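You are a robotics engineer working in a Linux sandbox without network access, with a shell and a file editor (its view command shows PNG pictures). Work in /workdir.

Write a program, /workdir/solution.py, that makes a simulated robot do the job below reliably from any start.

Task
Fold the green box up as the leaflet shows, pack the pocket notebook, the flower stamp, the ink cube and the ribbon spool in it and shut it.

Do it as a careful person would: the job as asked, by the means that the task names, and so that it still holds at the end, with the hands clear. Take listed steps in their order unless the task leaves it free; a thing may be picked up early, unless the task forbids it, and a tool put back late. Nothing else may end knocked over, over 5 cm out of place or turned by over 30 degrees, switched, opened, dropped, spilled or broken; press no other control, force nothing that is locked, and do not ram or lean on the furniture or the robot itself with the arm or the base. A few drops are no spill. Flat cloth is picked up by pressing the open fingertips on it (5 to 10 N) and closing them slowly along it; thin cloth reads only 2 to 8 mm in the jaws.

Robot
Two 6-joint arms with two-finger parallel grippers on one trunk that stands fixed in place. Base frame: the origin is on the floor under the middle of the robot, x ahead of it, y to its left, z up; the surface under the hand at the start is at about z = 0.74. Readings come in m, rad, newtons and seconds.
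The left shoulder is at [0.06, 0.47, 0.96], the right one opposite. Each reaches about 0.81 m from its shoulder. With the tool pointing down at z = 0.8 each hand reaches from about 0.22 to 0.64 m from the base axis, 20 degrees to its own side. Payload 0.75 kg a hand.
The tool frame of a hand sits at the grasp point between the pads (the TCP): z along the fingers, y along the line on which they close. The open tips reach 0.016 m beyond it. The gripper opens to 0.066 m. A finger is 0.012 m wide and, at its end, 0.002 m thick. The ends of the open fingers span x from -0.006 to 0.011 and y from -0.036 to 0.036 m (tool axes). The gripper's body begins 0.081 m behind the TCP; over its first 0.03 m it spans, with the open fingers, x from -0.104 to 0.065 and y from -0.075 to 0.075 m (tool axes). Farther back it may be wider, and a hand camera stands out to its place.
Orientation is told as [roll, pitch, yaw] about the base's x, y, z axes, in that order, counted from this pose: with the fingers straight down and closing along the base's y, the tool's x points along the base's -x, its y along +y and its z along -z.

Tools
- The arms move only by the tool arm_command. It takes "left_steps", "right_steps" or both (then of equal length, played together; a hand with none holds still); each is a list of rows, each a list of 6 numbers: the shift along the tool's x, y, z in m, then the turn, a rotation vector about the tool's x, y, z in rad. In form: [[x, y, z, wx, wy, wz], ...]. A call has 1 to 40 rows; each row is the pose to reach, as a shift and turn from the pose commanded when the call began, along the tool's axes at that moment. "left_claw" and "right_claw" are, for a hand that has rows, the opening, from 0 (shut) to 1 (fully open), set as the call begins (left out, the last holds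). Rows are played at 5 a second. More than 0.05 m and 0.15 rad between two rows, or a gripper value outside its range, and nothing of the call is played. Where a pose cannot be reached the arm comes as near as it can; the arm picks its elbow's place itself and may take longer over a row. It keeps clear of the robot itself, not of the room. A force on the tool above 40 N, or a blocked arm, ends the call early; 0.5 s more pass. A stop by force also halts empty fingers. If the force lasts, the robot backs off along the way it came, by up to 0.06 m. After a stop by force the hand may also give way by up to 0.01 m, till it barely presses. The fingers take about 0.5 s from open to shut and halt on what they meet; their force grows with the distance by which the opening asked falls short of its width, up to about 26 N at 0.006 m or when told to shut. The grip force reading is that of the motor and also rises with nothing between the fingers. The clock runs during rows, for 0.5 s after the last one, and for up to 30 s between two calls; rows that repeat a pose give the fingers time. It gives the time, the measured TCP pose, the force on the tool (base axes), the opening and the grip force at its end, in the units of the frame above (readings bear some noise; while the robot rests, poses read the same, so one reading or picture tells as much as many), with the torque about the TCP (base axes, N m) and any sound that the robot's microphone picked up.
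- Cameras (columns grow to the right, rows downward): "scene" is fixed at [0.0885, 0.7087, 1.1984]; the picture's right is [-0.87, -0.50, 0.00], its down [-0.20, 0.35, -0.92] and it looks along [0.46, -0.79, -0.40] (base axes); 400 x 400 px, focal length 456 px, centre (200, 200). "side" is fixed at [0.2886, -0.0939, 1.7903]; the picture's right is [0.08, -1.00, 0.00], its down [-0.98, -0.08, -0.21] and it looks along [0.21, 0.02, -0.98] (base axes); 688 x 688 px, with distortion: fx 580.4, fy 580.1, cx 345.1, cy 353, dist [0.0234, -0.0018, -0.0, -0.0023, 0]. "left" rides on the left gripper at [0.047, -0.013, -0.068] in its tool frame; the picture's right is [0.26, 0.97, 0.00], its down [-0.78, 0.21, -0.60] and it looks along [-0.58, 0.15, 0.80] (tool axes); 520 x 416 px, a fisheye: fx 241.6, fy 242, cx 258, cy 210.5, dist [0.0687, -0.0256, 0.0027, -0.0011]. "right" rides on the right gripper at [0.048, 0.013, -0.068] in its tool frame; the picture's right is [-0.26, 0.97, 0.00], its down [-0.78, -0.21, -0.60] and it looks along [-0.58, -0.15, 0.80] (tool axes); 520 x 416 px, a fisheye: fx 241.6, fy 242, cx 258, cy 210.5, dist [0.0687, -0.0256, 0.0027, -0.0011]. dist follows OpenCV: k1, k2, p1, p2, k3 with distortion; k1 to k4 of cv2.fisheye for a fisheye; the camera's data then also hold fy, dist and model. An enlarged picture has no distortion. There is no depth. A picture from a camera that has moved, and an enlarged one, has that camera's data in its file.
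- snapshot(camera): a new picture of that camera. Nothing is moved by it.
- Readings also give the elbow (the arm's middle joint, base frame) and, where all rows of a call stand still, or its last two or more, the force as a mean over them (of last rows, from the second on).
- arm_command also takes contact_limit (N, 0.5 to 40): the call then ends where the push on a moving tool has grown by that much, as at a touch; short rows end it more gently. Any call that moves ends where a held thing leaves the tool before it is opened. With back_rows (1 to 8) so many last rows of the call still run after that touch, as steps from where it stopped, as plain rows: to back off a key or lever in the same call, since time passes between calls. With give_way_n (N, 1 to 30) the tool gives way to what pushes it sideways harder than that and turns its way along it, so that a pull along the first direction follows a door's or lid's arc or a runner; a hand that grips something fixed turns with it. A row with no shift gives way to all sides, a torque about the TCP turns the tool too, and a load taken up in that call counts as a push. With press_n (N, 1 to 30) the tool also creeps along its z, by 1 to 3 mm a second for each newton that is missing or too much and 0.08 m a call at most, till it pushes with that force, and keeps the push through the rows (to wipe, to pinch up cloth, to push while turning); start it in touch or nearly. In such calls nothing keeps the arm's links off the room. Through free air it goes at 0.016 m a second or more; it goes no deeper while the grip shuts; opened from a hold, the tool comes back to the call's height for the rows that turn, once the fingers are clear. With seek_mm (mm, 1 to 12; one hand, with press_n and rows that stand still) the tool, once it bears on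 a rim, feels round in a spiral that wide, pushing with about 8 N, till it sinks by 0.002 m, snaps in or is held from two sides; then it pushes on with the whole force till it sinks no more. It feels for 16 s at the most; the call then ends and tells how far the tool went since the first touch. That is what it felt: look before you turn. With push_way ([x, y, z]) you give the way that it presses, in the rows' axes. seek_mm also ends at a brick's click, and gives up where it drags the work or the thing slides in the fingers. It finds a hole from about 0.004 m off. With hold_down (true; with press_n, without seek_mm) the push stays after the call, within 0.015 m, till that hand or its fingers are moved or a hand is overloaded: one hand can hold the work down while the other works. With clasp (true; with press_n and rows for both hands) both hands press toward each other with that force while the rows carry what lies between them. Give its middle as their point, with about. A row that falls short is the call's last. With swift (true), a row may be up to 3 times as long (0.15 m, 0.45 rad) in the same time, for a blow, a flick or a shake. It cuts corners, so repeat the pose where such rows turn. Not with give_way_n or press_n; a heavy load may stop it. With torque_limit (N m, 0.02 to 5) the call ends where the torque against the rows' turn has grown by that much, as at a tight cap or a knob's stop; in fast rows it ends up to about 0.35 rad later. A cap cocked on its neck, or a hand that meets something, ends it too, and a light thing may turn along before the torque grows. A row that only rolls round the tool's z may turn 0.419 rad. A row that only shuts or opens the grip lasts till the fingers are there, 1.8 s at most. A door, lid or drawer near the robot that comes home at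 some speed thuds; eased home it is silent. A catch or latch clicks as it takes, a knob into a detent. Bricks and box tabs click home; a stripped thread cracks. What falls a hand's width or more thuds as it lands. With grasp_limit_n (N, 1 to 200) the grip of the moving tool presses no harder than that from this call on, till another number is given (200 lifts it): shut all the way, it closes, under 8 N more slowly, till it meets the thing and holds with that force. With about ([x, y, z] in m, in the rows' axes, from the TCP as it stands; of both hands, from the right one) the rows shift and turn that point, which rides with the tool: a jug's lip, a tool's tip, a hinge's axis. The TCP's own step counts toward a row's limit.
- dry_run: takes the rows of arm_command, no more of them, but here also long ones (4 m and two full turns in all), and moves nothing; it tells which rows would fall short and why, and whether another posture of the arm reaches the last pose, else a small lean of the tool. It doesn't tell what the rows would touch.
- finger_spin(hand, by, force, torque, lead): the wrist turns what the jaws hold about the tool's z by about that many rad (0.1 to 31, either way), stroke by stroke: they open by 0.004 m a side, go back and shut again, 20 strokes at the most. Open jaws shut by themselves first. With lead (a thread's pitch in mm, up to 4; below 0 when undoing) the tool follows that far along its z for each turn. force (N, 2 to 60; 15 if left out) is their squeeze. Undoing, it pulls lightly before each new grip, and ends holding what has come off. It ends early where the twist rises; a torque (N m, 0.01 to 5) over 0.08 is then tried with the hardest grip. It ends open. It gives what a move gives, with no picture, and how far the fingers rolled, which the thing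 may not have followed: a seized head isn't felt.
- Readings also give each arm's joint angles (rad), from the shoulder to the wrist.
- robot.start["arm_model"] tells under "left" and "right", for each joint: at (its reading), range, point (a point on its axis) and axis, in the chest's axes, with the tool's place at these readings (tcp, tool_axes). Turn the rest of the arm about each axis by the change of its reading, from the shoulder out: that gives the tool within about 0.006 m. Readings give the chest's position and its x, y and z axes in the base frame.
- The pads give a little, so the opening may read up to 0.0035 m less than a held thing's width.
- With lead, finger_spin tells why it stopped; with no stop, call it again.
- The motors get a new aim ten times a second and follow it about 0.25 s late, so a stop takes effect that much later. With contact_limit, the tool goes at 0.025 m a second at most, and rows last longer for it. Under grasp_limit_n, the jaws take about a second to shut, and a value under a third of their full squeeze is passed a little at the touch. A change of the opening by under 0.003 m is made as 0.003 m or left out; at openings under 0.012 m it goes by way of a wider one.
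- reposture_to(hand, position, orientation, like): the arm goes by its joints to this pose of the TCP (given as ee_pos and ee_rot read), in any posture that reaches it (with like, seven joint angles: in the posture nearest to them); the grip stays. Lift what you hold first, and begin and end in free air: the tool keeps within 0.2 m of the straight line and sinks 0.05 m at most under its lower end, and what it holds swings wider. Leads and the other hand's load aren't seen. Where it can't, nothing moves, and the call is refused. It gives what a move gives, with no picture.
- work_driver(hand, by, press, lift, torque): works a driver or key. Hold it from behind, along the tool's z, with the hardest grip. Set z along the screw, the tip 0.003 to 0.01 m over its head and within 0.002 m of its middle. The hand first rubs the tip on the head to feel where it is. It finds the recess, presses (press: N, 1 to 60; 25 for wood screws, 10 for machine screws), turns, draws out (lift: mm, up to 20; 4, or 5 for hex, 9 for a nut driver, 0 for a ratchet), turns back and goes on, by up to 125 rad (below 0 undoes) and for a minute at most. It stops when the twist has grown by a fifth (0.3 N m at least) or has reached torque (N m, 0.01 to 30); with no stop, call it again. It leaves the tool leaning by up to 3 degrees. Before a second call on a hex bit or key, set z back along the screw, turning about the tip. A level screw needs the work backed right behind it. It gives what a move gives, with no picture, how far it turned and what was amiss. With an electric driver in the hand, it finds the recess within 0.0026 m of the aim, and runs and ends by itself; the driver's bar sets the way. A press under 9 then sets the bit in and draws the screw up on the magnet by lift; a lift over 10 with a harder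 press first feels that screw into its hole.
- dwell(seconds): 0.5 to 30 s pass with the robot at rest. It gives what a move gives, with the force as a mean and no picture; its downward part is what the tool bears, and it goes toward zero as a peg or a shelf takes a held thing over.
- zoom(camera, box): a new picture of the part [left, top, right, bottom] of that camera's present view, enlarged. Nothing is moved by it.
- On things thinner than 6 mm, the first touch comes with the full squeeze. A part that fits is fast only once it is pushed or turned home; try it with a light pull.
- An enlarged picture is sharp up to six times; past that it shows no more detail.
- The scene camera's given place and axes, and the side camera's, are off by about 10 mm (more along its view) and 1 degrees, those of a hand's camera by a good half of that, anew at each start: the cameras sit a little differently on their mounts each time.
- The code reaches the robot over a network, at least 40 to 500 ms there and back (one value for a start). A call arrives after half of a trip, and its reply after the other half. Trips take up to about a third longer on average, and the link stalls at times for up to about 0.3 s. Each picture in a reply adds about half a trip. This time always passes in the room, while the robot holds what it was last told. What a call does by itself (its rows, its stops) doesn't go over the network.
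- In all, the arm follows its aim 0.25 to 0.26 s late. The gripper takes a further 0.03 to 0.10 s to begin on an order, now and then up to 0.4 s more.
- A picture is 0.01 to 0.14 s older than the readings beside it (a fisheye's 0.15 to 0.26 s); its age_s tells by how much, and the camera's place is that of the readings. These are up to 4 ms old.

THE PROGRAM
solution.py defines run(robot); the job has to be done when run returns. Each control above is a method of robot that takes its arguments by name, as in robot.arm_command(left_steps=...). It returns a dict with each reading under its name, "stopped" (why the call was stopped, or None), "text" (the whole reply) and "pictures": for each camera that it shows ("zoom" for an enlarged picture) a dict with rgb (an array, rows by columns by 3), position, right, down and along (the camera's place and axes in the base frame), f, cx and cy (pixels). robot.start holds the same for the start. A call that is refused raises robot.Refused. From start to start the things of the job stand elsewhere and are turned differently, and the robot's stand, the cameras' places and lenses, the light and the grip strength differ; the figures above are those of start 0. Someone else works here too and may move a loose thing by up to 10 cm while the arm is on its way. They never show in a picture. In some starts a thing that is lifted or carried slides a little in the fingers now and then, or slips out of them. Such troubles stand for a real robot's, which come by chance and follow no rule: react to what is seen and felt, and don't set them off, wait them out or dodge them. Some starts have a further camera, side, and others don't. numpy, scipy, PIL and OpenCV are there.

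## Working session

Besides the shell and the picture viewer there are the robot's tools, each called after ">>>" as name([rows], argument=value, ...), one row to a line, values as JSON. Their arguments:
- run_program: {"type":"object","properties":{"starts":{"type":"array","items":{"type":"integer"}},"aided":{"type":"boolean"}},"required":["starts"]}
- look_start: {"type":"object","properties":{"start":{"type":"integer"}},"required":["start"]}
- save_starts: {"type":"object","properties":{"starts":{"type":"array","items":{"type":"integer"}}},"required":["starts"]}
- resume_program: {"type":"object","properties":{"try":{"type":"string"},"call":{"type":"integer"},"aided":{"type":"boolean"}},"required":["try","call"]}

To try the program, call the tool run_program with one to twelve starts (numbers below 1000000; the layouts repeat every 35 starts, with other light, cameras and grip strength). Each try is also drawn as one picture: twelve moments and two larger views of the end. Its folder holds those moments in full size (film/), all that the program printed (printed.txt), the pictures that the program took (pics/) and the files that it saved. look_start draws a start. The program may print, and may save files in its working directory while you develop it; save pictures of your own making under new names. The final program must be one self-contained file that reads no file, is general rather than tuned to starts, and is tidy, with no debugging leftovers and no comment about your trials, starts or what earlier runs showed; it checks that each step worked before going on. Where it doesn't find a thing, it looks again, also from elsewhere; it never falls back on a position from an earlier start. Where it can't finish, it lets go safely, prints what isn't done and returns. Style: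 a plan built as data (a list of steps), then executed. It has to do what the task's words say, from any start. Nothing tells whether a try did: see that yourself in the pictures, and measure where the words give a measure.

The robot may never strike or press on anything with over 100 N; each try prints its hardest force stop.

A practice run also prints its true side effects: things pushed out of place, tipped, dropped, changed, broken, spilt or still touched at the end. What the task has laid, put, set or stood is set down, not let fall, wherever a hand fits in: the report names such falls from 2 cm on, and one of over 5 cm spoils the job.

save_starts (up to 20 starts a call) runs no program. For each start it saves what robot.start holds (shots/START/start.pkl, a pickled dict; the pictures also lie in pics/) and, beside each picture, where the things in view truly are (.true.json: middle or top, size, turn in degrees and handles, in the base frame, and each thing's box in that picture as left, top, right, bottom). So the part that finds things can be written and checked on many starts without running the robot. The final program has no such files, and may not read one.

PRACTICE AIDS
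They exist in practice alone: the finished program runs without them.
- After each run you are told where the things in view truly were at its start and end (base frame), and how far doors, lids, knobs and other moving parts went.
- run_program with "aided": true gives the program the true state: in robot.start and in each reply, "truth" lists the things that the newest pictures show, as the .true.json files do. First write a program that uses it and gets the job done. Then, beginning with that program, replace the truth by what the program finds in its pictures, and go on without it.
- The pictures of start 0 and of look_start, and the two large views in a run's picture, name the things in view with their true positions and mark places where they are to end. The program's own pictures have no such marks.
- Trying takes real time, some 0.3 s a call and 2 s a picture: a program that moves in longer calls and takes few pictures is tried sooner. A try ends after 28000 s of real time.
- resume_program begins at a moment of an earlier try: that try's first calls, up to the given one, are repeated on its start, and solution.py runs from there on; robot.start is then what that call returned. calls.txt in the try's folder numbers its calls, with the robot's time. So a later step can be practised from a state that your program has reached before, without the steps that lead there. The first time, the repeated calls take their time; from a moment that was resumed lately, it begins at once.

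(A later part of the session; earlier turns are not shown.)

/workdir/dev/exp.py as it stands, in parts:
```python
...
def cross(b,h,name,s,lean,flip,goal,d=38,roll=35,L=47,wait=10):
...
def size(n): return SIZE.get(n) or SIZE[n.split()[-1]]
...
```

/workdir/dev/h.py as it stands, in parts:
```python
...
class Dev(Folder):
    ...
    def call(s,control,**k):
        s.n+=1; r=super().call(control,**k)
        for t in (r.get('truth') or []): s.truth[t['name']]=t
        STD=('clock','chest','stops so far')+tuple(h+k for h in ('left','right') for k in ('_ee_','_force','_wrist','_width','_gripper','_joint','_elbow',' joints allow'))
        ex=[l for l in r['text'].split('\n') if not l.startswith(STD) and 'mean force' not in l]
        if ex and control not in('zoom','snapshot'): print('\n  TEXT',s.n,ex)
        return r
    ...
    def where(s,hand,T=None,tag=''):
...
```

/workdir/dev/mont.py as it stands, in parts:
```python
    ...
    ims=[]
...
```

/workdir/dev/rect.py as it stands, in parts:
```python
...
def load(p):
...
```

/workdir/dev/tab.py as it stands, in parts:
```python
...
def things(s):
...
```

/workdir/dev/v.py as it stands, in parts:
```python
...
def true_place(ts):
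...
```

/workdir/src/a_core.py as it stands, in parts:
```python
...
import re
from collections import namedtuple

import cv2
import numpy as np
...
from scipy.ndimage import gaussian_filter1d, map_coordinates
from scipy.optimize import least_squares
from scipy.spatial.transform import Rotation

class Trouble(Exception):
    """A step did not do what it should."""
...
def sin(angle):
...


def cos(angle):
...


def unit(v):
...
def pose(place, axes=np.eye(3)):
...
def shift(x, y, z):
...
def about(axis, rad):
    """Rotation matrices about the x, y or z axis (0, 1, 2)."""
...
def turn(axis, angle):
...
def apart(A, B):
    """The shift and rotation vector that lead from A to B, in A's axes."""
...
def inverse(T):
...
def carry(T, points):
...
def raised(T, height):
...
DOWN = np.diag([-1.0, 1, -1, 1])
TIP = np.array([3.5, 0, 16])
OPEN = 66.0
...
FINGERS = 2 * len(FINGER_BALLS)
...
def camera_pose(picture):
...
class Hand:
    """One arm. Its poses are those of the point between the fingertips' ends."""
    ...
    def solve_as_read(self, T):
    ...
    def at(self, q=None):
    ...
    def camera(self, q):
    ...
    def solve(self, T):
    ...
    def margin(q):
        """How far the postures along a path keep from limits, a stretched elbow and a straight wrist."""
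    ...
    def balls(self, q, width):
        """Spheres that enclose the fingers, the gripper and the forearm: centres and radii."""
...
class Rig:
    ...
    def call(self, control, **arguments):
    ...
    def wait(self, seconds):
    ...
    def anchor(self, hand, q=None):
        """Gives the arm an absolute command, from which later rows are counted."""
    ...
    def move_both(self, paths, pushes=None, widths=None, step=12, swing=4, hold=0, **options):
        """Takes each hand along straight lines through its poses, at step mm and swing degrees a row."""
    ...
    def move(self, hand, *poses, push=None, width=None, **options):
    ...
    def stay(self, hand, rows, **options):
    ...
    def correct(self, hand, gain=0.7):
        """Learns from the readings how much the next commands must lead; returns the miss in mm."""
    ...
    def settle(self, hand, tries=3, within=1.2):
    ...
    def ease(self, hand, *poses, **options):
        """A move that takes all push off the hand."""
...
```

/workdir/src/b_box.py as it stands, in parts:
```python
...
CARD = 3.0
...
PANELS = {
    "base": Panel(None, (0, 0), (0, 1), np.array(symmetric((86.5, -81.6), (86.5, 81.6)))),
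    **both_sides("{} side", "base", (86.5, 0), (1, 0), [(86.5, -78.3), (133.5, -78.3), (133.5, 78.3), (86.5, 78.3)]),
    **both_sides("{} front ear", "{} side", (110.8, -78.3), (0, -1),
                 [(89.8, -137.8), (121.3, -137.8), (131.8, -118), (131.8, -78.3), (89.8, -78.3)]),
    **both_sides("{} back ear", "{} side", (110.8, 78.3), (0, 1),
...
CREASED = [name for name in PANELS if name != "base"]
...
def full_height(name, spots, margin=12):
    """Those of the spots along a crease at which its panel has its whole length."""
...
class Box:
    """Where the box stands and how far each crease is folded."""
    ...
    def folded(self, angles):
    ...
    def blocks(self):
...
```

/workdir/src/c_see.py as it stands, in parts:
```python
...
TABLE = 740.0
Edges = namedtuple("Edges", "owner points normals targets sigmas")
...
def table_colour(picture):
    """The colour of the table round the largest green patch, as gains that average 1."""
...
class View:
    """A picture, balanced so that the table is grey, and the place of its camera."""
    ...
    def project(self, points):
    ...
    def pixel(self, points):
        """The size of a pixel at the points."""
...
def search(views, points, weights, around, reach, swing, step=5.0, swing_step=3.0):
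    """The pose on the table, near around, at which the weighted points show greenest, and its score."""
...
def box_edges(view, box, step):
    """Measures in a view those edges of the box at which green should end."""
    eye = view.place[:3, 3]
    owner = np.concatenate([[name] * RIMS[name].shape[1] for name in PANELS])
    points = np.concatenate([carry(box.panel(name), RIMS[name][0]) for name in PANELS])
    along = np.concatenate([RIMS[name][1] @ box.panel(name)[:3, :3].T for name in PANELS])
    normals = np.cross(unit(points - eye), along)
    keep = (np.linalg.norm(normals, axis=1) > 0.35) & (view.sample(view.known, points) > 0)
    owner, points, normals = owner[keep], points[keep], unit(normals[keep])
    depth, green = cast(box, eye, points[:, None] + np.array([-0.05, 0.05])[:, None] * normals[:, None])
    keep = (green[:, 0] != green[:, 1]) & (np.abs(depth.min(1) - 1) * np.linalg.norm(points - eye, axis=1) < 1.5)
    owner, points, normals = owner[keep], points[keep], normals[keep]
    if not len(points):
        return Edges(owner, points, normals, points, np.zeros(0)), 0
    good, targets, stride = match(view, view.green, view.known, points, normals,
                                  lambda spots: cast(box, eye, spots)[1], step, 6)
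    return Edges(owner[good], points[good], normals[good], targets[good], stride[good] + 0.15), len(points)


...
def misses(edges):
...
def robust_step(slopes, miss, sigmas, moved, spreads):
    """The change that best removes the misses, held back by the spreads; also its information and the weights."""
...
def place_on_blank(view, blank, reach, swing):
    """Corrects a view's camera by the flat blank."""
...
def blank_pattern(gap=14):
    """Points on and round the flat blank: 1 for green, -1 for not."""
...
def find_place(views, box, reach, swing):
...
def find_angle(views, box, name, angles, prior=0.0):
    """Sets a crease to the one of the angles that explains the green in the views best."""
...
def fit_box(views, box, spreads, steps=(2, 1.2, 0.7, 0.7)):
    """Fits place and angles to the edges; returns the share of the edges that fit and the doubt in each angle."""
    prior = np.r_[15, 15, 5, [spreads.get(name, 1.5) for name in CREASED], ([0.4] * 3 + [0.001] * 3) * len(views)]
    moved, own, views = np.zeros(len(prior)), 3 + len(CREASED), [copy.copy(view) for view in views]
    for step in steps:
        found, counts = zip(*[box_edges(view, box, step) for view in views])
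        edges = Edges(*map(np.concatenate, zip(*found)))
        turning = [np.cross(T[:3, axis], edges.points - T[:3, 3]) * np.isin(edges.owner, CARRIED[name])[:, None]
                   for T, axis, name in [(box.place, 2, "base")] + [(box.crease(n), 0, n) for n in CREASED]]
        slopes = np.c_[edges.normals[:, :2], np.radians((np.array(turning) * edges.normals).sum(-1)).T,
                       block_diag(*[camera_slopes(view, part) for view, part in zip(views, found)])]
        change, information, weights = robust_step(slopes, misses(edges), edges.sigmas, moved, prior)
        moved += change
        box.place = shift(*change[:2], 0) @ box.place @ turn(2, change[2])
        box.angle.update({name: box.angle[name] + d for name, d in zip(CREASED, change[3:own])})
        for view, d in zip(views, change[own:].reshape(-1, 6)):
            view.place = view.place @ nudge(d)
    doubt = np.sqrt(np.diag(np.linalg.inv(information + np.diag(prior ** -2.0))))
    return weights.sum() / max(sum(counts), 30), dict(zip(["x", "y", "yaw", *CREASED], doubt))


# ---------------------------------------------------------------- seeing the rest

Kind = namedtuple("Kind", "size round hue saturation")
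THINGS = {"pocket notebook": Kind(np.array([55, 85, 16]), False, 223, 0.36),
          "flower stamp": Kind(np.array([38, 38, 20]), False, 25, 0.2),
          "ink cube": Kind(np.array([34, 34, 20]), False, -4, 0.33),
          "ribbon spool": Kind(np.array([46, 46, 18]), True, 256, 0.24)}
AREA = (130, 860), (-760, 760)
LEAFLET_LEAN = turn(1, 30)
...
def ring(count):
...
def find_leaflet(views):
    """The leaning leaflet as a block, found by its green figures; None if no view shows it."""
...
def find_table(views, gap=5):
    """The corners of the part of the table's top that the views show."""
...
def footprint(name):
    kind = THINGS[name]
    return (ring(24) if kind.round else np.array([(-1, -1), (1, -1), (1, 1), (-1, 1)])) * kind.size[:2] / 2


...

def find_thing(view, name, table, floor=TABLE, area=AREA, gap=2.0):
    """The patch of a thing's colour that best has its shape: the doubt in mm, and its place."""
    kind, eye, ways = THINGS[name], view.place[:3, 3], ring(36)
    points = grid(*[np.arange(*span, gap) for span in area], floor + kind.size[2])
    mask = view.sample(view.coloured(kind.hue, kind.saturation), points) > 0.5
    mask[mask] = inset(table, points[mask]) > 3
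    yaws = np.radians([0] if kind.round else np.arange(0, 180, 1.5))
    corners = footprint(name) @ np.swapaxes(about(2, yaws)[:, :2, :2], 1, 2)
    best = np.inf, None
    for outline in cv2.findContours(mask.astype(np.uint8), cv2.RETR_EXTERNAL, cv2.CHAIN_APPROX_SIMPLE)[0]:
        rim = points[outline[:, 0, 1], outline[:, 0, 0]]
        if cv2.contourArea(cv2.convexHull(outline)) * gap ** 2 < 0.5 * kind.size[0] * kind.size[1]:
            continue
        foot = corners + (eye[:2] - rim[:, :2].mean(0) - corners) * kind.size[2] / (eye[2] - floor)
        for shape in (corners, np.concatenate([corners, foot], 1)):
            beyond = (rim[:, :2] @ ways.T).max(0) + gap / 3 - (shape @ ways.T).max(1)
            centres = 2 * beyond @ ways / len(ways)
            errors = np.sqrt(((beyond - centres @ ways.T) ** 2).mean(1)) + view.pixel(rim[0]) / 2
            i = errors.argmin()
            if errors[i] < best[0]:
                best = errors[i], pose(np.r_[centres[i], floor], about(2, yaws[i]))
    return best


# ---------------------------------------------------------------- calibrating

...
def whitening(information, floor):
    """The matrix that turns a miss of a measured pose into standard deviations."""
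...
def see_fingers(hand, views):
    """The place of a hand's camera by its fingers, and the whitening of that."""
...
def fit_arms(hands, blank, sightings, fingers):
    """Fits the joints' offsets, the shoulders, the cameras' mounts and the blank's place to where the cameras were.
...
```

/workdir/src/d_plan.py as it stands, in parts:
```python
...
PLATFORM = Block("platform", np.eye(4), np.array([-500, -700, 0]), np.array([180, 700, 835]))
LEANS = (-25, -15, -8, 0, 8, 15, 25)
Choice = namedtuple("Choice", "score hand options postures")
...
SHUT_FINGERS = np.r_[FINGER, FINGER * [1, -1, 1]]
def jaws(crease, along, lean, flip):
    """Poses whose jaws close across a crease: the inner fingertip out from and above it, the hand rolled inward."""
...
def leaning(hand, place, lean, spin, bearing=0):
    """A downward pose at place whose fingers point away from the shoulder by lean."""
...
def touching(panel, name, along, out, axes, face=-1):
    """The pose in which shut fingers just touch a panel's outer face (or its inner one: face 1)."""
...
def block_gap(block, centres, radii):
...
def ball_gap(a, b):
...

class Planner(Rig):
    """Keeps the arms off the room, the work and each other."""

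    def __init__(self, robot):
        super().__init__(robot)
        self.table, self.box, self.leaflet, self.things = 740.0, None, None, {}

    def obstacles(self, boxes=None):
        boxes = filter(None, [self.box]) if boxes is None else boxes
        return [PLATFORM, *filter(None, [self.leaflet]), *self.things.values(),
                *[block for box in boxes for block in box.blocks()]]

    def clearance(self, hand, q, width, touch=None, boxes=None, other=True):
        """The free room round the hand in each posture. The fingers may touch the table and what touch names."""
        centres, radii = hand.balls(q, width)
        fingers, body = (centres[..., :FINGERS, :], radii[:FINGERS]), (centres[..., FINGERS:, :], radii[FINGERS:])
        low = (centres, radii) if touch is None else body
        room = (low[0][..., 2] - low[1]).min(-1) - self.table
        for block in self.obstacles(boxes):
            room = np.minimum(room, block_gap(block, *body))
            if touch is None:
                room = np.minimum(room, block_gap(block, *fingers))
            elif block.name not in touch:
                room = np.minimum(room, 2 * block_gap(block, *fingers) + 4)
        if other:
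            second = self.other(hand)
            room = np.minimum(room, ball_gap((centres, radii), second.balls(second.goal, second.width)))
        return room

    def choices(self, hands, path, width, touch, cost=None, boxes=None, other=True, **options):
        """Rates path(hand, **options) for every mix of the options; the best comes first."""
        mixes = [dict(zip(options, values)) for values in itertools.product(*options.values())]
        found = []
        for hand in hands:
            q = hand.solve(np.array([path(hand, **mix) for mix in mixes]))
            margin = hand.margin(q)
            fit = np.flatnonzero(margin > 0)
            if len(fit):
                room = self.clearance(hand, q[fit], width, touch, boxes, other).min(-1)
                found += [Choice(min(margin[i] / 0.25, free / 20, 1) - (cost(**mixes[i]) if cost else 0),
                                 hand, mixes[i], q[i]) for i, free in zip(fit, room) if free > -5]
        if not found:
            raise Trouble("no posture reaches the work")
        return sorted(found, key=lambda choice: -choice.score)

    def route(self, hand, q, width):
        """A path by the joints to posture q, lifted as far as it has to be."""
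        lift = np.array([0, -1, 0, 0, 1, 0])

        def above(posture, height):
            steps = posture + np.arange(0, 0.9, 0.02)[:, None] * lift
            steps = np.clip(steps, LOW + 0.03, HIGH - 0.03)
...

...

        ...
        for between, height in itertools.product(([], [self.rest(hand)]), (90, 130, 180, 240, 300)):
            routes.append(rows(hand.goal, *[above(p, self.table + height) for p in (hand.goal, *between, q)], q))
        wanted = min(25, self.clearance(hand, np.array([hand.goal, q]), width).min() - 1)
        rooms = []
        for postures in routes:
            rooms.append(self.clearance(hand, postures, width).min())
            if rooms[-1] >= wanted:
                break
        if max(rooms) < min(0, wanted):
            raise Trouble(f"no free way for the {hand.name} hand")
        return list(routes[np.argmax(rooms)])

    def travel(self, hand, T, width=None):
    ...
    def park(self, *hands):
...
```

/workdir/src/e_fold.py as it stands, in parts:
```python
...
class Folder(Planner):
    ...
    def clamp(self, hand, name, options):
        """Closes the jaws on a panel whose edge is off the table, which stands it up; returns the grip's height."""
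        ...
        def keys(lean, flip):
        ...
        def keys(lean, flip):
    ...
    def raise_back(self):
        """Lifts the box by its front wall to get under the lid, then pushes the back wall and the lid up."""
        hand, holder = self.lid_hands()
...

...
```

View /workdir/dev/m.png

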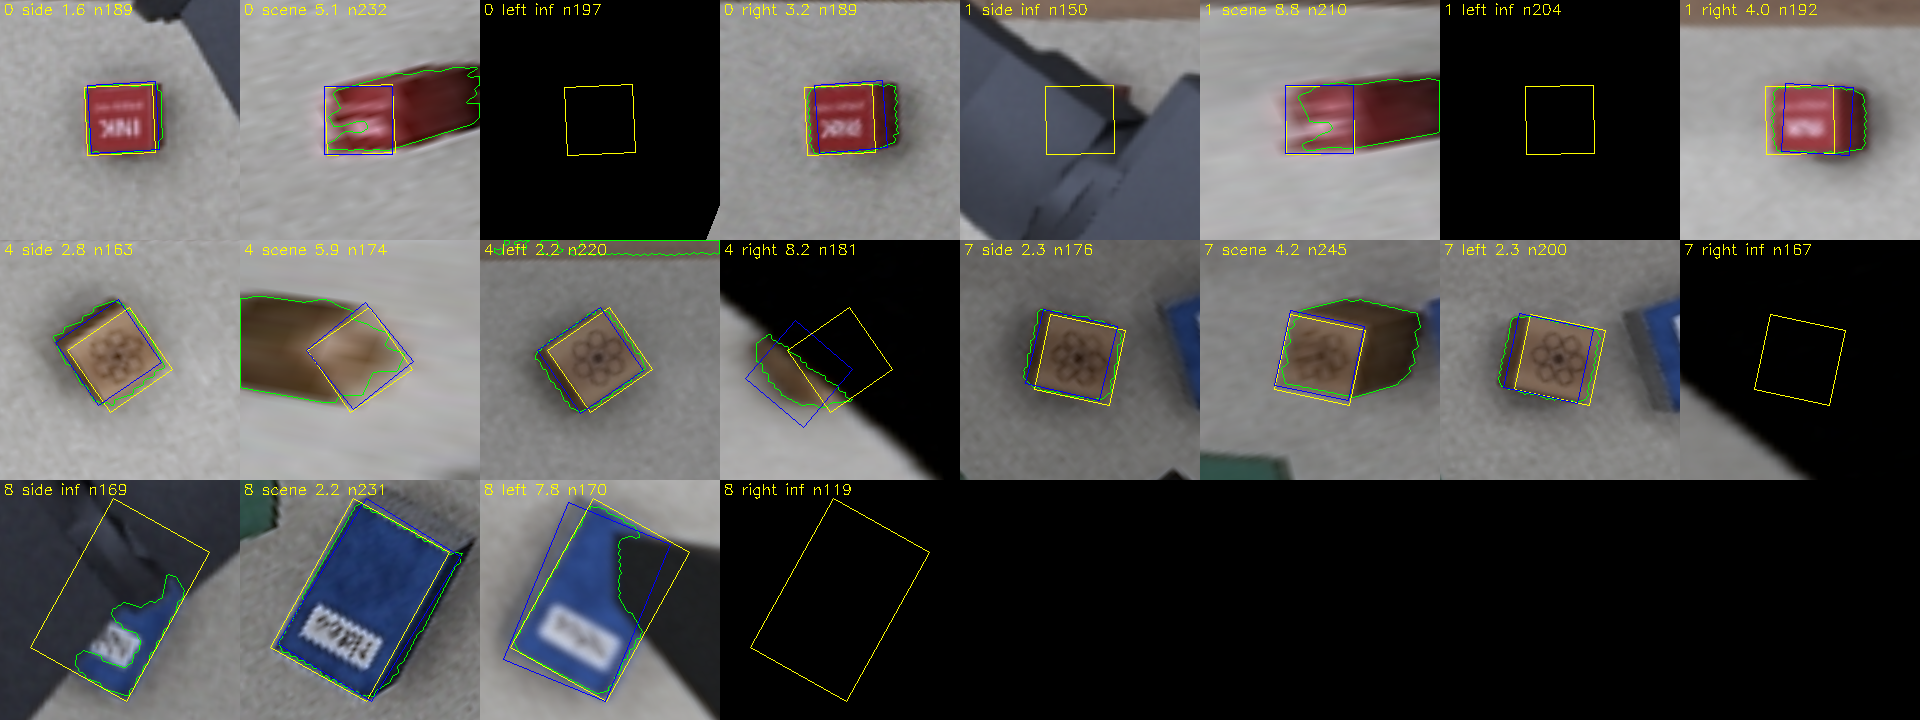

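```bash
cd /workdir; mkdir -p old; cp -r src old/src1; git init -q 2>/dev/null; python3 - <<'E'
p='/workdir/src/c_see.py'; s=open(p).read()
s=s.replace('''Kind = namedtuple("Kind", "size round hue saturation")
THINGS = {"pocket notebook": Kind(np.array([55, 85, 16]), False, 223, 0.36),
          "flower stamp": Kind(np.array([38, 38, 20]), False, 25, 0.2),
          "ink cube": Kind(np.array([34, 34, 20]), False, -4, 0.33),
          "ribbon spool": Kind(np.array([46, 46, 18]), True, 256, 0.24)}
''','''# A thing looks alike when turned by its period; so many corners of its foot have its colour.
Kind = namedtuple("Kind", "size period corners hue saturation slot")
THINGS = {"pocket notebook": Kind(np.array([55, 85, 16]), 180, 2, 223, 0.36, shift(0, 38, CARD / 2) @ turn(2, 90)),
          "ribbon spool": Kind(np.array([46, 46, 18]), 15, 24, 256, 0.22, shift(-1, -24, CARD / 2)),
          "flower stamp": Kind(np.array([38, 38, 20]), 90, 4, 25, 0.17, shift(50, -22, CARD / 2)),
          "ink cube": Kind(np.array([34, 34, 20]), 90, 4, -4, 0.28, shift(-51, -22, CARD / 2))}
''')
s=s.replace('''    return (ring(24) if kind.round else np.array([(-1, -1), (1, -1), (1, 1), (-1, 1)])) * kind.size[:2] / 2
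''','''    return (ring(24) if kind.corners > 4 else np.array([(1, -1), (1, 1), (-1, 1), (-1, -1)])) * kind.size[:2] / 2
''')
a=s.index('    yaws = np.radians([0] if kind.round'); b=s.index('# ---------------------------------------------------------------- calibrating')
s=s[:a]+'''    yaws = np.radians(np.arange(0, 360, 1.5))
    top = footprint(name) @ np.swapaxes(about(2, yaws)[:, :2, :2], 1, 2)
    best = np.inf, None
    for outline in cv2.findContours(mask.astype(np.uint8), cv2.RETR_EXTERNAL, cv2.CHAIN_APPROX_SIMPLE)[0]:
        rim = points[outline[:, 0, 1], outline[:, 0, 0]]
        if cv2.contourArea(cv2.convexHull(outline)) * gap ** 2 < 0.5 * kind.size[0] * kind.size[1]:
            continue
        foot = (top + (eye[:2] - rim[:, :2].mean(0) - top) * kind.size[2] / (eye[2] - floor))[:, :kind.corners]
        beyond = (rim[:, :2] @ ways.T).max(0) - (np.concatenate([top, foot], 1) @ ways.T).max(1)
        centres = 2 * beyond @ ways / len(ways)
        rest = beyond - centres @ ways.T - np.clip(beyond.mean(1, keepdims=True), -2.5, 1)
        doubts = np.sqrt((rest ** 2).mean(1)) + view.pixel(rim[0]) / 2
        i = doubts.argmin()
        if doubts[i] < best[0]:
            best = doubts[i], pose(np.r_[centres[i], floor], about(2, yaws[i]))
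    return best


'''+s[b:]
# per-panel fit shares
s=s.replace('''        return Edges(owner, points, normals, points, np.zeros(0)), 0
''','''        return Edges(owner, points, normals, points, np.zeros(0)), owner
''').replace('''stride[good] + 0.15), len(points)''','''stride[good] + 0.15), owner''')
s=s.replace('''    """Measures in a view those edges of the box at which green should end."""''','''    """Measures in a view those edges of the box at which green should end; also names the panels of all it tried."""''')
s=s.replace('''    """Fits place and angles to the edges; returns the share of the edges that fit and the doubt in each angle."""
    prior = np.r_[15, 15, 5, [spreads.get(name, 1.5) for name in CREASED], ([0.4] * 3 + [0.001] * 3) * len(views)]
''','''    """Fits place and angles to the edges; returns for each panel how many edge points fit and how many should."""
    prior = np.r_[15, 15, 5, [spreads.get(name, 1.5) for name in CREASED],
                  np.repeat([(0.4, 7e-4 + 2e-6 * np.linalg.norm((view.place - box.place)[:3, 3])) for view in views], 3)]
''').replace("found, counts = zip(","found, tried = zip(").replace("change, information, weights = robust_step(slopes, misses(edges), edges.sigmas, moved, prior)","change, _, weights = robust_step(slopes, misses(edges), edges.sigmas, moved, prior)")
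a=s.index("    doubt = np.sqrt(np.diag(np.linalg.inv(information + np.diag(prior"); b=s.index("# ---------------------------------------------------------------- seeing the rest")
s=s[:a]+'''    tried = np.concatenate(tried)
    return {name: np.array([(weights[edges.owner == name] > 0.25).sum(), (tried == name).sum()]) for name in PANELS}


'''+s[b:]
open(p,'w').write(s)
E
cd dev; sed -i 's/^    p=st\[.pictures.\]\[.side.\].*/    continue/; s/^mont(ims.*//' t4.py; python3 t4.py | cut -d'|' -f2- | head -20
cat > t6.py <<'E'
from v import *
st,data=pickle.load(open('/workdir/runs/005_start0/cal.pkl','rb')); print(st.keys() if 0 else '',len(data))
ts={t['name']:t for t in st['truth']}; B=true_place(ts)
hands=[Hand(n,st) for n in ('left','right')]; white={n:table_colour(st['pictures'][n]) for n in ('left','right')}
blank=Box(shift(15,-10,0)@B@turn(2,2)); S=[]; V=[]; t=time.time()
sel=int(sys.argv[1])
for h,r in data[::sel]:
    if h not in white: continue
    hand=hands[h=='right']; p=r['pictures'][h]; q=hand.solve_as_read(camera_pose(p)@inverse(hand.given_mount)); v=View(p,hand.camera(q),white[h])
    H,n=place_on_blank(v,blank,70,12); S.append((hand,q,inverse(blank.place)@v.place,whitening(H,(0.3,0.001)))); V.append(v); print(int(n),end=' ')
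print(time.time()-t)
F=[see_fingers(h,[v for v,s in zip(V,S) if s[0] is h]) for h in hands]
m=fit_arms(hands,blank,S,F); print(m,time.time()-t); print(apart(B,blank.place)*[1,1,1,57,57,57])
cal=pickle.load(open('/workdir/dev/cal0.pkl','rb'))
def mm(T): T=T.copy(); T[:3,3]*=1000; return T
for h,f in zip(hands,F):
    print(np.degrees(h.offsets),apart(h.given_mount,h.mount)*[1,1,1,57,57,57],apart(f[0],h.mount)*[1,1,1,57,57,57])
    o=Hand(h.name,st); c=cal[h.name]; o.offsets=c['dq']; o.base=mm(c['base']); o.tip=mm(c['tool'])@pose(TIP); rng=np.random.default_rng(0); E=[]
    for i in range(300):
        T=shift(rng.uniform(350,500),rng.uniform(-150,150),760)@turn(2,rng.uniform(0,360))@turn(1,rng.uniform(0,50))@DOWN@turn(2,rng.uniform(0,360)); q=h.solve(T)
        if h.margin(q[None])>0.05: E.append((inverse(blank.place)@h.at(q)-inverse(raised(mm(cal['B']),-1.5))@o.at(q))[:3,3])
    print('vs old',np.mean(E,0),np.std(E,0))
E
python3 t6.py 1; python3 t6.py 2
```

```text
 3.0 3.0mm 0 | 3.4 3.1mm 0 | 1.5 2.1mm -2 | 1.8 0.7mm -0 1.7s
 2.2 2.5mm 0 | 1.3 0.9mm -0 | 1.5 1.9mm -2 | 2.2 1.0mm 2 2.0s
 5.1 4.4mm -0 | 1.2 0.4mm 0 | 1.5 1.7mm 2 | 3.0 0.9mm -2 1.3s
 3.8 2.4mm 0 | 1.4 3.0mm 0 | 1.6 0.6mm 1 | 1.5 0.4mm 1 1.9s
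 1.9 1.8mm -1 | 1.3 4.2mm -0 | 2.0 1.3mm 1 | 3.7 0.3mm 6 1.3s
 1.9 1.0mm -1 | 1.3 1.0mm 0 | 1.7 1.8mm 0 | 2.0 0.2mm -4 2.0s
 2.2 0.8mm -1 | 1.0 1.9mm -0 | 2.1 2.0mm 4 | 1.4 1.0mm -2 1.3s
 2.3 2.5mm -2 | 1.5 2.0mm 0 | 1.6 1.3mm -2 | 1.7 2.7mm 3 1.9s
 4.5 3.1mm 0 | 1.1 0.7mm -0 | 2.1 2.0mm -2 | 1.6 0.6mm -2 1.3s
 1.5 2.8mm 0 | 1.2 1.4mm -0 | 1.6 1.0mm 1 | 1.4 1.4mm 2 1.9s
 2.2 1.9mm 0 | 1.1 1.6mm -0 | 1.5 0.2mm 1 | 3.0 3.9mm 2 1.3s
 1.4 0.4mm 1 | 1.1 1.0mm 0 | 2.2 0.4mm -2 | 1.6 1.0mm 4 1.9s
 2.2 3.1mm 2 | 1.2 0.4mm 0 | 1.7 1.4mm 2 | 1.5 0.7mm 2 1.3s
 2.6 1.6mm 1 | 1.5 1.5mm 0 | 1.8 0.9mm -3 | 1.6 1.8mm 0 1.9s
 2.6 2.1mm 2 | 1.1 0.2mm -0 | 3.2 1.9mm -6 | 1.8 1.0mm 1 1.3s
 2.2 0.7mm 0 | 1.3 0.3mm -0 | 1.7 0.8mm -1 | 1.9 0.9mm -3 2.0s
 2.5 1.7mm 0 | 1.2 1.2mm 0 | 2.8 2.9mm -4 | 1.6 1.8mm -4 0.9s
 2.2 1.8mm 0 | 1.1 2.3mm 0 | 1.9 0.9mm 4 | 1.8 1.1mm -3 2.0s
 6.2 3.1mm 0 | 1.7 1.0mm 0 | 1.6 1.8mm 2 | 1.4 0.8mm -2 1.3s
 1.5 2.6mm -0 | 1.1 2.9mm -0 | 1.7 1.5mm 0 | 1.6 4.3mm 0 1.4s
 46
182 162 164 96 178 154 203 153 178 108 157 175 158 158 202 185 183 198 174 166 189 195 202 157 234 201 186 171 169 171 213 215 173 186 215 178 123 159 153 212 199 167 202 247 11.517719030380249
[0.7 0.5 0.6 0.7 0.3 0.3 0.6 0.6 0.8 0.6 0.4 0.7 0.3 0.4 0.4 0.6 0.5 0.8 0.3 0.8 0.7 0.3 0.5 0.4 0.9 0.4 0.4 0.4 0.5 0.4 0.3 0.6 0.3 0.4 0.3 0.3 0.2 0.4 0.2 0.3 0.5 0.5 0.7 0.4] 13.765267610549927
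[-0.4  7.3  0.   0.   0.   0.8]
[ 0.5 -0.4 -0.1 -4.1  3.  -1.9] [ 1.5  3.2  6.4  0.3 -0.  -0.2] [ 0.4  0.6 -0.4  0.2 -0.1  0.1]
vs old [ 0.2  0.2 -1.1] [0.4 0.4 0.2]
[ 1.4  0.4 -0.1 -1.8 -1.2 -3.6] [ 2.1  3.5  1.   0.2 -0.4  0.4] [ 1.3  0.5  0.7  0.2 -0.3  0. ]
vs old [-0.5 -0.8  0.3] [0.2 0.2 0.1]
 46
182 164 178 203 178 157 158 202 183 174 189 202 234 186 169 213 173 215 123 153 199 202 4.5083558559417725
[0.6 0.6 0.4 0.5 0.8 0.3 0.3 0.4 0.4 0.3 0.8 0.4 1.  0.4 0.6 0.2 0.2 0.3 0.4 0.3 0.8 0.7] 5.68533182144165
[-0.6  6.9  0.   0.   0.   0.8]
[ 0.5 -0.2 -0.2 -4.1  3.  -1.9] [ 1.4  3.1  6.5  0.3 -0.  -0.2] [ 0.3  0.4 -0.2  0.2 -0.1  0.1]
vs old [ 0.2  0.3 -1.2] [0.4 0.4 0.2]
[ 1.4  0.5 -0.1 -1.8 -1.2 -3.6] [ 1.7  3.4  0.8  0.2 -0.4  0.4] [ 0.9  0.3  0.5  0.1 -0.2  0. ]
vs old [-0.4 -0.7  0. ] [0.2 0.2 0.1]
```

```bash
cd /workdir; rm src/e_fold.py; python3 - <<'E'
p='/workdir/src/d_plan.py'; s=open(p).read()
a=s.index('class Planner(Rig):'); b=s.index('    def route(self')
s=s[:a]+'''class Planner(Rig):
    """Keeps the arms off the room, the work and each other."""

    def __init__(self, robot):
        super().__init__(robot)
        self.table, self.box, self.leaflet, self.things = None, None, None, {}
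        self.worst = 1.0

    def obstacles(self, boxes=None):
        boxes = filter(None, [self.box]) if boxes is None else boxes
        return [PLATFORM, *filter(None, [self.leaflet]), *itertools.starmap(thing_block, self.things.items()),
                *[block for box in boxes for block in box.blocks()]]

    def clearance(self, hand, q, width, touch=None, boxes=None, other=True):
        """The free room round the hand in each posture. The fingers may touch the table and what touch names."""
        centres, radii = hand.balls(q, width)
        fingers, body = (centres[..., :FINGERS, :], radii[:FINGERS]), (centres[..., FINGERS:, :], radii[FINGERS:])
        low = (centres, radii) if touch is None else body
        room = (low[0][..., 2] - low[1]).min(-1) - TABLE
        for block in self.obstacles(boxes):
            room = np.minimum(room, block_gap(block, *body) + 8 * (block.name in PANELS))
            if touch is None:
                room = np.minimum(room, block_gap(block, *fingers))
            elif block.name not in touch:
                room = np.minimum(room, 2 * block_gap(block, *fingers) + 4 + 12 * (block.name in PANELS))
        if other:
            second = self.other(hand)
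            room = np.minimum(room, ball_gap((centres, radii), second.balls(second.goal, second.width)))
        return room

    def choices(self, hands, path, width, touch, cost=None, boxes=None, stages=None, other=True, room=20, **options):
        """Rates path(hand, **options) for every mix of the options; the best comes first.

        All poses of the path are held against the boxes, or each against its own of the stages.
        """
        mixes = [dict(zip(options, values)) for values in itertools.product(*options.values())]
        found = []
        for hand in hands:
            q = hand.solve(np.array([path(hand, **mix) for mix in mixes]))
            margin = hand.margin(q)
            fit = np.flatnonzero(margin > 0)
            if not len(fit):
                continue
            if stages:
                rooms = np.min([self.clearance(hand, q[fit, k], width, touch, [box], other)
                                for k, box in enumerate(stages)], 0)
            else:
                rooms = self.clearance(hand, q[fit], width, touch, boxes, other).min(-1)
            found += [Choice(min(margin[i] / 0.2, free / room, 1) - (cost(**mixes[i]) if cost else 0),
                             hand, mixes[i], q[i]) for i, free in zip(fit, rooms) if free > 0]
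        if not found:
            raise Trouble("no posture reaches the work")
        return sorted(found, key=lambda choice: -choice.score)

    def choose(self, choices):
        self.worst = min(self.worst, choices[0].score)
        return choices[0]

'''+s[b:]
s=s.replace("self.table + height","TABLE + height")
s=s.replace('''        wanted = min(25, self.clearance(hand, np.array([hand.goal, q]), width).min() - 1)
        rooms = []
        for postures in routes:
            rooms.append(self.clearance(hand, postures, width).min())
            if rooms[-1] >= wanted:
                break
        if max(rooms) < min(0, wanted):
            raise Trouble(f"no free way for the {hand.name} hand")
        return list(routes[np.argmax(rooms)])
''','''        ends = self.clearance(hand, np.array([hand.goal, q]), width)
        lacks = []
        for postures in routes:
            gone = [np.linalg.norm(hand.at(postures)[:, :3, 3] - hand.at(end)[:3, 3], axis=1) for end in (hand.goal, q)]
            wanted = np.minimum(25, np.minimum(ends[0] + 0.15 * gone[0], ends[1] + 0.15 * gone[1]) - 2)
            room = self.clearance(hand, postures, width)
            lacks.append((wanted - room).max() if (room > np.minimum(3, wanted - 3)).all() else np.inf)
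            if lacks[-1] <= 0:
                break
        if min(lacks) == np.inf:
            raise Trouble(f"no free way for the {hand.name} hand")
        return list(routes[np.argmin(lacks)])
''')
open(p,'w').write(s)
E
cat > src/e_watch.py <<'E'


# ---------------------------------------------------------------- looking

def gaze(hand, target, distance, lean, bearing=0, spin=0):
    """The pose from which the hand's camera has the target in the part of its picture that the fingers leave free."""
    sight = hand.mount[:3, 3] - TIP + distance * np.array([-sin(10), 0, cos(10)])
    return leaning(hand, target, lean, spin, bearing) @ pose(-sight)


def spread_out(choices, start, count):
    """So many postures that differ as much as they can, in a short round from start."""
    postures = np.array([choice.postures[0] for choice in choices])
    chosen = [postures[0]]
    while len(chosen) < min(count, len(postures)):
        gaps = np.linalg.norm((postures[:, None] - chosen) * [3, 3, 2, 1, 1.5, 0.5], axis=-1)
        chosen.append(postures[gaps.min(1).argmax()])
    while chosen:
        start = chosen.pop(int(np.abs(np.array(chosen) - start).max(1).argmin()))
        yield start


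class Watcher(Planner):
    """Finds out with the cameras where everything is."""

    def __init__(self, robot):
        super().__init__(robot)
        self.cameras = robot.start["pictures"]
        self.white, self.corrections = {}, {name: np.eye(4) for name in self.cameras if name not in ("left", "right")}
        self.calibrated = False

    def correction(self, camera):
        """What leads from a camera's given pose to its true one."""
        if camera in self.corrections:
            return self.corrections[camera]
        hand = getattr(self, camera)
        return hand.camera(hand.read) @ inverse(hand.reading @ hand.given_mount)

    def picture(self, camera, points=None):
        """A new picture, enlarged on the points if there are any."""
        if points is None:
            return self.call("snapshot", camera=camera)["pictures"][camera]
        whole = self.cameras[camera]
        if camera in self.corrections:
            place = self.corrections[camera] @ camera_pose(whole)
        else:
            place = getattr(self, camera).camera(getattr(self, camera).read)
        size = np.array(whole["rgb"].shape[1::-1])
        spots = np.clip(View(whole, place, np.ones(3)).project(points), 0, size)
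        half = size / 2 * np.clip((np.ptp(spots, axis=0) / size).max() + 0.06, 0.25, 1)
        middle = np.clip((spots.min(0) + spots.max(0)) / 2, half, size - half)
        box = np.r_[middle - half, middle + half].round().astype(int).tolist()
        return self.call("zoom", camera=camera, box=box)["pictures"]["zoom"]

    def view(self, camera, points=None, picture=None):
        picture = picture or self.picture(camera, points)
        if self.white.get(camera) is None:
            self.white[camera] = table_colour(picture)
        white = np.array([1.13, 1.04, 0.83]) if self.white[camera] is None else self.white[camera]
        return View(picture, self.correction(camera) @ camera_pose(picture), white)

    def hand_view(self, hand):
        """A view from a hand, with the posture that its picture tells."""
        picture = self.picture(hand.name)
        return hand, hand.solve_as_read(camera_pose(picture) @ inverse(hand.given_mount)), self.view(hand.name, None, picture)

    def visit(self, hand, q):
        self.travel(hand, q, OPEN)
        self.wait(0.5)

    def lookout(self, hand, target, lean=25, distance=280):
        """Takes a hand to where its camera has a good view of the target."""
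        def path(hand, far, slant, bearing):
            return [gaze(hand, target, far, slant, bearing)]

        boxes = [self.box, self.box.folded({"back wall": 85, "lid": 5})][:1 + (self.box.angle["back wall"] > 20)]
        way = self.choices([hand], path, OPEN, None,
                           lambda far, slant, bearing: (far - distance) / 300 + abs(slant - lean) / 80 + abs(bearing) / 150,
                           boxes, room=45, far=distance + np.array([0, 50, 110]), slant=(0, 12, 25, 38, 50),
                           bearing=(-50, -25, 0, 25, 50))[0]
        self.visit(hand, way.postures[0])

    def find_blank(self, views):
        """Takes that guess at the blank's place whose edges the views bear out best."""
        guesses = [search([view], *blank_pattern(), shift(400, 0, TABLE + CARD / 2), (220, 380), 180, 10.0, 6.0)[0]
                   for view in views]
        counts = [sum(place_on_blank(copy.copy(view), Box(guess), 110, 12)[1] for view in views) for guess in guesses]
        if max(counts) < 220:
            raise Trouble("the flat box is not in view")
        self.box = Box(guesses[np.argmax(counts)])

    def calibrate(self, shots):
        """Fits the arms to pictures of the flat blank; returns those that agree."""
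        fingers = [see_fingers(hand, [view for owner, _, view in shots if owner is hand]) for hand in self.hands]
        for reach, swing in ((110, 12), (20, 0)):
            sightings, used = [], []
            for hand, q, view in shots:
                view.place = hand.camera(q)
                information, count = place_on_blank(view, self.box, reach, swing)
                if count > 60:
                    sightings.append((hand, q, inverse(self.box.place) @ view.place, whitening(information, (0.3, 0.001))))
                    used.append((hand, q, view))
            off = fit_arms(self.hands, self.box, sightings, fingers)
        for hand, q, view in shots:
            view.place = hand.camera(q)
        return [shot for shot, miss in zip(used, off) if miss < 2.5]

    def place_fixed_cameras(self):
        """Corrects the fixed cameras by the flat blank; those that show too little of it are left out."""
        corners, views = carry(self.box.place, blank_pattern(40)[0]), []
        for camera in list(self.corrections):
            view = self.view(camera, corners)
            given = view.place
            _, count = place_on_blank(view, self.box, 110, 12)
            if count > 110:
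                self.corrections[camera] = view.place @ inverse(given) @ self.corrections[camera]
                views.append(self.view(camera))
        return views

    def survey(self):
        """Finds the blank, the leaflet and the table, and learns how the arms and cameras truly lie."""
        self.calibrated, self.box = False, None
        for hand in self.hands:
            self.anchor(hand)
        for hand in self.hands:
            hand.offsets, hand.base, hand.mount = np.zeros(6), np.eye(4), hand.given_mount
            self.park(hand)
        fixed = [self.view(camera) for camera in self.corrections]
        for hand in self.hands:
            self.visit(hand, hand.solve(gaze(hand, np.array([390, -60 * hand.sign, TABLE]), 440, 10)))
        shots = [self.hand_view(hand) for hand in self.hands]
        self.find_blank(fixed + [view for *_, view in shots])
        self.calibrate(shots)
        for view in fixed:
            place_on_blank(view, self.box, 110, 12)
        self.leaflet = find_leaflet(fixed + [view for *_, view in shots])
        if self.leaflet is None:
            raise Trouble("the leaflet is not in view")

        def path(hand, along, far, lean, bearing, spin):
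            target = carry(self.box.place, [0, along, 0])
            return [gaze(hand, np.maximum(target, [300, -1e3, 0]), far, lean, bearing, spin)]

        for hand in self.hands:
            self.park(self.other(hand))
            ways = self.choices([hand], path, OPEN, None, room=70, along=(0, 130), far=(250, 330), lean=(0, 20, 40),
                                bearing=(-75, 0, 75), spin=range(0, 360, 45))
            for q in spread_out([way for way in ways if way.score > 0.8] or ways[:20], hand.goal, 9):
                self.visit(hand, q)
                shots.append(self.hand_view(hand))
        self.park()
        shots = self.calibrate(shots)
        if min(sum(owner is hand for owner, _, _ in shots) for hand in self.hands) < 7:
            raise Trouble("the pictures of the flat box do not agree")
        views = self.place_fixed_cameras() + [view for *_, view in shots]
        self.leaflet, self.table = find_leaflet(views) or self.leaflet, find_table(views)
        self.note_things(views, THINGS)
        self.calibrated = True

    def note_things(self, views, names, area=AREA, gap=2.5):
        """Takes each thing's place from the view that shows it best; returns the names of those not seen."""
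        missing = []
        for name in names:
            doubt, place = min((find_thing(view, name, self.table, area, gap) for view in views), key=lambda found: found[0])
            if doubt < 4.5:
                self.things[name] = place
            else:
                missing.append(name)
        return missing

    def seek(self, names):
        """Looks for things from one place after another till all are seen."""
        names = self.note_things([self.view(camera) for camera in self.corrections], names)
        spots = [self.things[name][:3, 3] for name in names if name in self.things] + [self.box.place[:3, 3]]
        for spot in spots + [np.array([x, y, TABLE]) for y in (330, -330, 0) for x in (360, 560)]:
            if not names:
                return
            hand = self.left if spot[1] > 0 else self.right
            self.park(self.other(hand))
            self.lookout(hand, spot, 5, 320)
            names = self.note_things([self.view(hand.name)], names)
        if names:
            raise Trouble(f"the {names[0]} is nowhere to be seen")

    def box_views(self, hands):
        corners = np.concatenate([carry(self.box.panel(name), OUTLINE[name]) for name in PANELS])
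        return [self.view(hand.name) for hand in hands] + [self.view(camera, corners) for camera in self.corrections]

    def look(self, names=(), hands=None):
        """Sees where the box is and how the named creases stand; the hands first go where they see them well."""
        hands = self.hands if hands is None else hands
        names = list(names)
        target = np.mean([carry(self.box.crease(name), [0, 0, 0]) for name in names or ["base"]], 0)
        for hand in sorted(hands, key=lambda hand: hand.at(hand.goal)[2, 3]):
            self.lookout(hand, 0.6 * target + 0.4 * carry(self.box.place, [0, 205 * any("lid" in n for n in names), 20]))
        self.read_box(self.box_views(hands), names)

    def read_box(self, views, names, reach=130):
        box = self.box
        find_place(views, box, reach, reach / 4)
        for _ in range(3):
            fit_box(views, box, dict.fromkeys(names, 10), (3, 1.5))
            for name in names + names[:-1]:
                find_angle(views, box, name, np.arange(-12 if "ear" in name else -2, 136, 2.0))
            tally = fit_box(views, box, dict.fromkeys(names, 6))
            unexplained = [name for name in CREASED if tally[name][1] > 30 and tally[name][0] < 0.25 * tally[name][1]]
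            if set(unexplained) <= set(names):
                break
            names = [name for name in CREASED if name in names + unexplained]
        fitting, expected = sum(tally.values())
        if fitting < 0.35 * expected + 20:
            raise Trouble("the box does not look as it should")

    def check_box(self, hand):
        """Makes sure, from where the hand is, that the box has not been moved."""
        views, box = self.box_views([hand]), copy.deepcopy(self.box)
        fitting, expected = sum(fit_box(views, box, {}, (2, 1.2, 0.7)).values())
        if fitting < 0.4 * expected - 10 or np.abs(apart(self.box.place, box.place) / np.repeat([5, 0.04], 3)).max() > 1:
            raise Trouble("the box has been moved")
E
cat > src/f_fold.py <<'E'


# ---------------------------------------------------------------- folding

CREASE_MOMENT = 1.28  # N mm for each mm of a yielding crease
KEPT = 0.6            # the share of a fold that the card keeps once it has been held there
FRONT = ["front wall", "wall top", "inner wall", "left front ear", "right front ear", "base"]
HOLDING = {"base": [(x, y) for x in (-40, 0, 40) for y in (-55, 0, 55)],
           "lid": [(x, y) for x in (-45, -20, 20, 45) for y in (15, 45, 75)]}


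def resting(T):
    """The pose lifted so that the lowest corner of the fingertips is where their middle was."""
    return raised(T, T[2, 3] - carry(T, SHUT_FINGERS)[:, 2].min())


class Folder(Watcher):
    """Folds the panels."""

    def approach(self, hand, T, width):
        self.travel(hand, T, width)
        self.anchor(hand)

    def press(self, hand, T, force):
        self.move(hand, T, step=2, push=-3 * Z)
        self.stay(hand, 3, push=-0.6 * force * Z)
        self.stay(hand, 3, push=-force * Z)

    def let_up(self, hand, height=75):
        self.ease(hand, hand.at(hand.goal), hold=2)
        self.move(hand, raised(hand.at(hand.goal), height), step=20)

    def with_holder(self, work, panel, spots, boxes):
        """Picks one of the ways to work, and lets the other hand press on a panel clear of it."""
        def path(hand, spot, lean, spin, bearing):
            T = resting(leaning(hand, carry(self.box.panel(panel), [*spot, CARD / 2]), lean, spin, bearing))
            return [raised(T, 75), T]

        pairs = []
        for hand in self.hands:
            ways = [way for way in work if way.hand is not hand][:30]
            with suppress(Trouble):
                holds = self.choices([hand], path, 0, [panel], lambda spot, lean, spin, bearing: 0.004 * lean, boxes,
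                                     other=False, spot=spots * bool(ways), lean=(10, 20, 30, 40), spin=range(0, 360, 45),
                                     bearing=(-30, 0, 30))[:400]
                holder = hand.balls(np.array([hold.postures[1] for hold in holds])[:, None], 0)
                for way in ways:
                    gaps = ball_gap(holder, way.hand.balls(way.postures, 14)).min(-1)
                    scores = way.score + np.array([hold.score for hold in holds]) + 2 * np.minimum(gaps / 25 - 1, 0)
                    i = np.argmax(np.where(gaps > 3, scores, -99))
                    if gaps[i] > 3:
                        pairs.append((scores[i], way, holds[i], gaps[i]))
        if not pairs:
            raise Trouble("the two hands do not fit together at the box")
        _, way, hold, gap = max(pairs, key=lambda pair: pair[0])
        self.worst = min(self.worst, gap / 25)
        self.park(self.choose([way]).hand)
        above, down = path(self.choose([hold]).hand, **hold.options)
        self.approach(hold.hand, above, 0)
        self.check_box(hold.hand)
        self.move(hold.hand, raised(down, 5), step=20)
        self.settle(hold.hand, 2, 2)
        self.press(hold.hand, down, 16)
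        return way

    def pinch(self, hand, grip, length, angle, dip):
        """Presses one fingertip down behind a crease, closes the other on the panel's edge and rolls it up."""
        def at(roll, width, up=CARD / 2):
            return grip(-7, up + 0.02 * max(roll, 0), roll, width)

        span = length * cos(angle)
        dip = -1 if angle > 4 else dip
        self.move(hand, at(dip, span + 12, 7), width=span + 12)
        self.settle(hand)
        self.press(hand, at(dip, span + 12), 21)
        inward = unit(grip(-1, 0)[:3, 3] - grip(0, 0)[:3, 3])
        self.stay(hand, 4, width=span - 10, grasp_limit_n=10, push=4 * inward - 21 * Z)
        held = np.clip(hand.width, span - 3, span + 7)
        self.move(hand, *[at(roll, held - 0.05 * roll)
                          for roll in (*np.linspace(dip, 1, 7)[1:], 2, 3.5, 5, 6.5, 8, *range(10, 35, 2))])
        self.move(hand, at(46, held - 2.3), swing=2, push=2 * inward - 17 * Z, hold=10)
        self.ease(hand, at(46, span + 15, 5), width=span + 15, hold=1)

    def start_fold(self, name):
        """Brings a flat panel off the table; returns the hand and its way of gripping."""
        def path(hand, along, lean, flip):
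            grip = jaws(self.box.crease(name), along, lean, flip)
            return [grip(-9, 80, 0, 58), *[grip(-9, 1.5, roll, 58) for roll in (-3, 20, 46)], grip(0, 32), grip(-14, 29, 26)]

        panels = [name, "inner wall"] if name == "wall top" else [name]
        length = LENGTH[name] + sum(LENGTH[n] - 2.8 for n in panels[1:])
        spots = full_height(name, (-30, -15, 0, 15, 30, 40)) if len(panels) == 1 else (-15, 0, 15)
        way = self.choose(self.choices(self.hands, path, 50, [*panels, PANELS[name].parent, "base"],
                                       lambda along, lean, flip: 0.012 * abs(lean) + 0.001 * abs(along), other=False,
                                       along=spots, lean=LEANS, flip=(0, 1)))
        hand = way.hand
        self.park(self.other(hand))
        self.approach(hand, way.postures[0], OPEN)
        self.check_box(hand)
        for dip in (-2.4, -3, -1.6, -3.6, None):
            angle = sum(self.box.angle[n] for n in panels)
            if angle > 15:
                return hand, way.options
            if dip is None:
                raise Trouble(f"the {name} does not come off the table")
            self.pinch(hand, jaws(self.box.crease(name), **way.options), length, max(angle, 0), dip)
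            self.box.angle[panels[-1]] = 25
            self.move(hand, hand.at(hand.goal) @ shift(0, 0, -25), raised(path(hand, **way.options)[0], -10), width=OPEN)
            self.read_box(self.box_views([hand]), panels[-1:], 30)

    def stand_up(self, name):
        """Gets a panel's edge off the table, closes the jaws on it, which stands it up, and leans it inward."""
        hand, options = self.start_fold(name)
        grip, length, angle = jaws(self.box.crease(name), **options), LENGTH[name], self.box.angle[name]
        span, rise = length * cos(angle), length * sin(angle)
        height = min(length - rise + 2, length - 8)

        def at(lean):
            return grip(height * cos(lean), height * sin(lean), lean - 90)

        self.move(hand, grip(-6, 12, -2, span + 18), width=span + 18)
        self.move(hand, grip(-2, 2.5, -2, span + 10), step=5)
        self.settle(hand)
        self.stay(hand, 2, width=span + 10)
        self.move(hand, *[grip((length - rise / sin(t) / 2) * cos(t), length * sin(t) - rise + 2)
                          for t in np.linspace(angle, 90, 7)], width=0, grasp_limit_n=200, hold=2)
        self.move(hand, *map(at, np.linspace(90, 114, 4)), push=-3 * Z, hold=25)
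        self.ease(hand, *map(at, np.linspace(114, 88, 4)))
        self.move(hand, grip(-3, height, 0, 30), width=30, hold=2)
        self.box.angle[name] = 65
        self.move(hand, grip(-3, 85, 0, 30), step=20)

    def sweep(self, name, goal, at, out, back, width, cost, **options):
        """Pushes a panel along at(hand, angle, face): inward far enough past goal that it rests there, outward to goal."""
        crease, start = self.box.crease(name), self.box.angle[name]
        sense = 1 if goal > start else -1
        over = min(goal / KEPT + 1 + self.extra.get(name, 0), 168) if sense > 0 else goal - 4
        holder = "lid" if "lid" in name else "base"

        def path(hand, **mix):
            first = at(hand, start - 16 * sense, -sense, **mix)
            return [raised(first, 60), first, *[at(hand, angle, -sense, **mix) for angle in np.linspace(start, over, 4)[1:]]]

        ways = self.choices(self.hands, path, width(over), [name, PANELS[name].parent], cost, other=False, **options)
        way = self.with_holder(ways, holder, HOLDING[holder], [self.box, self.box.folded({name: over})])
        hand = way.hand

        def poses(angles):
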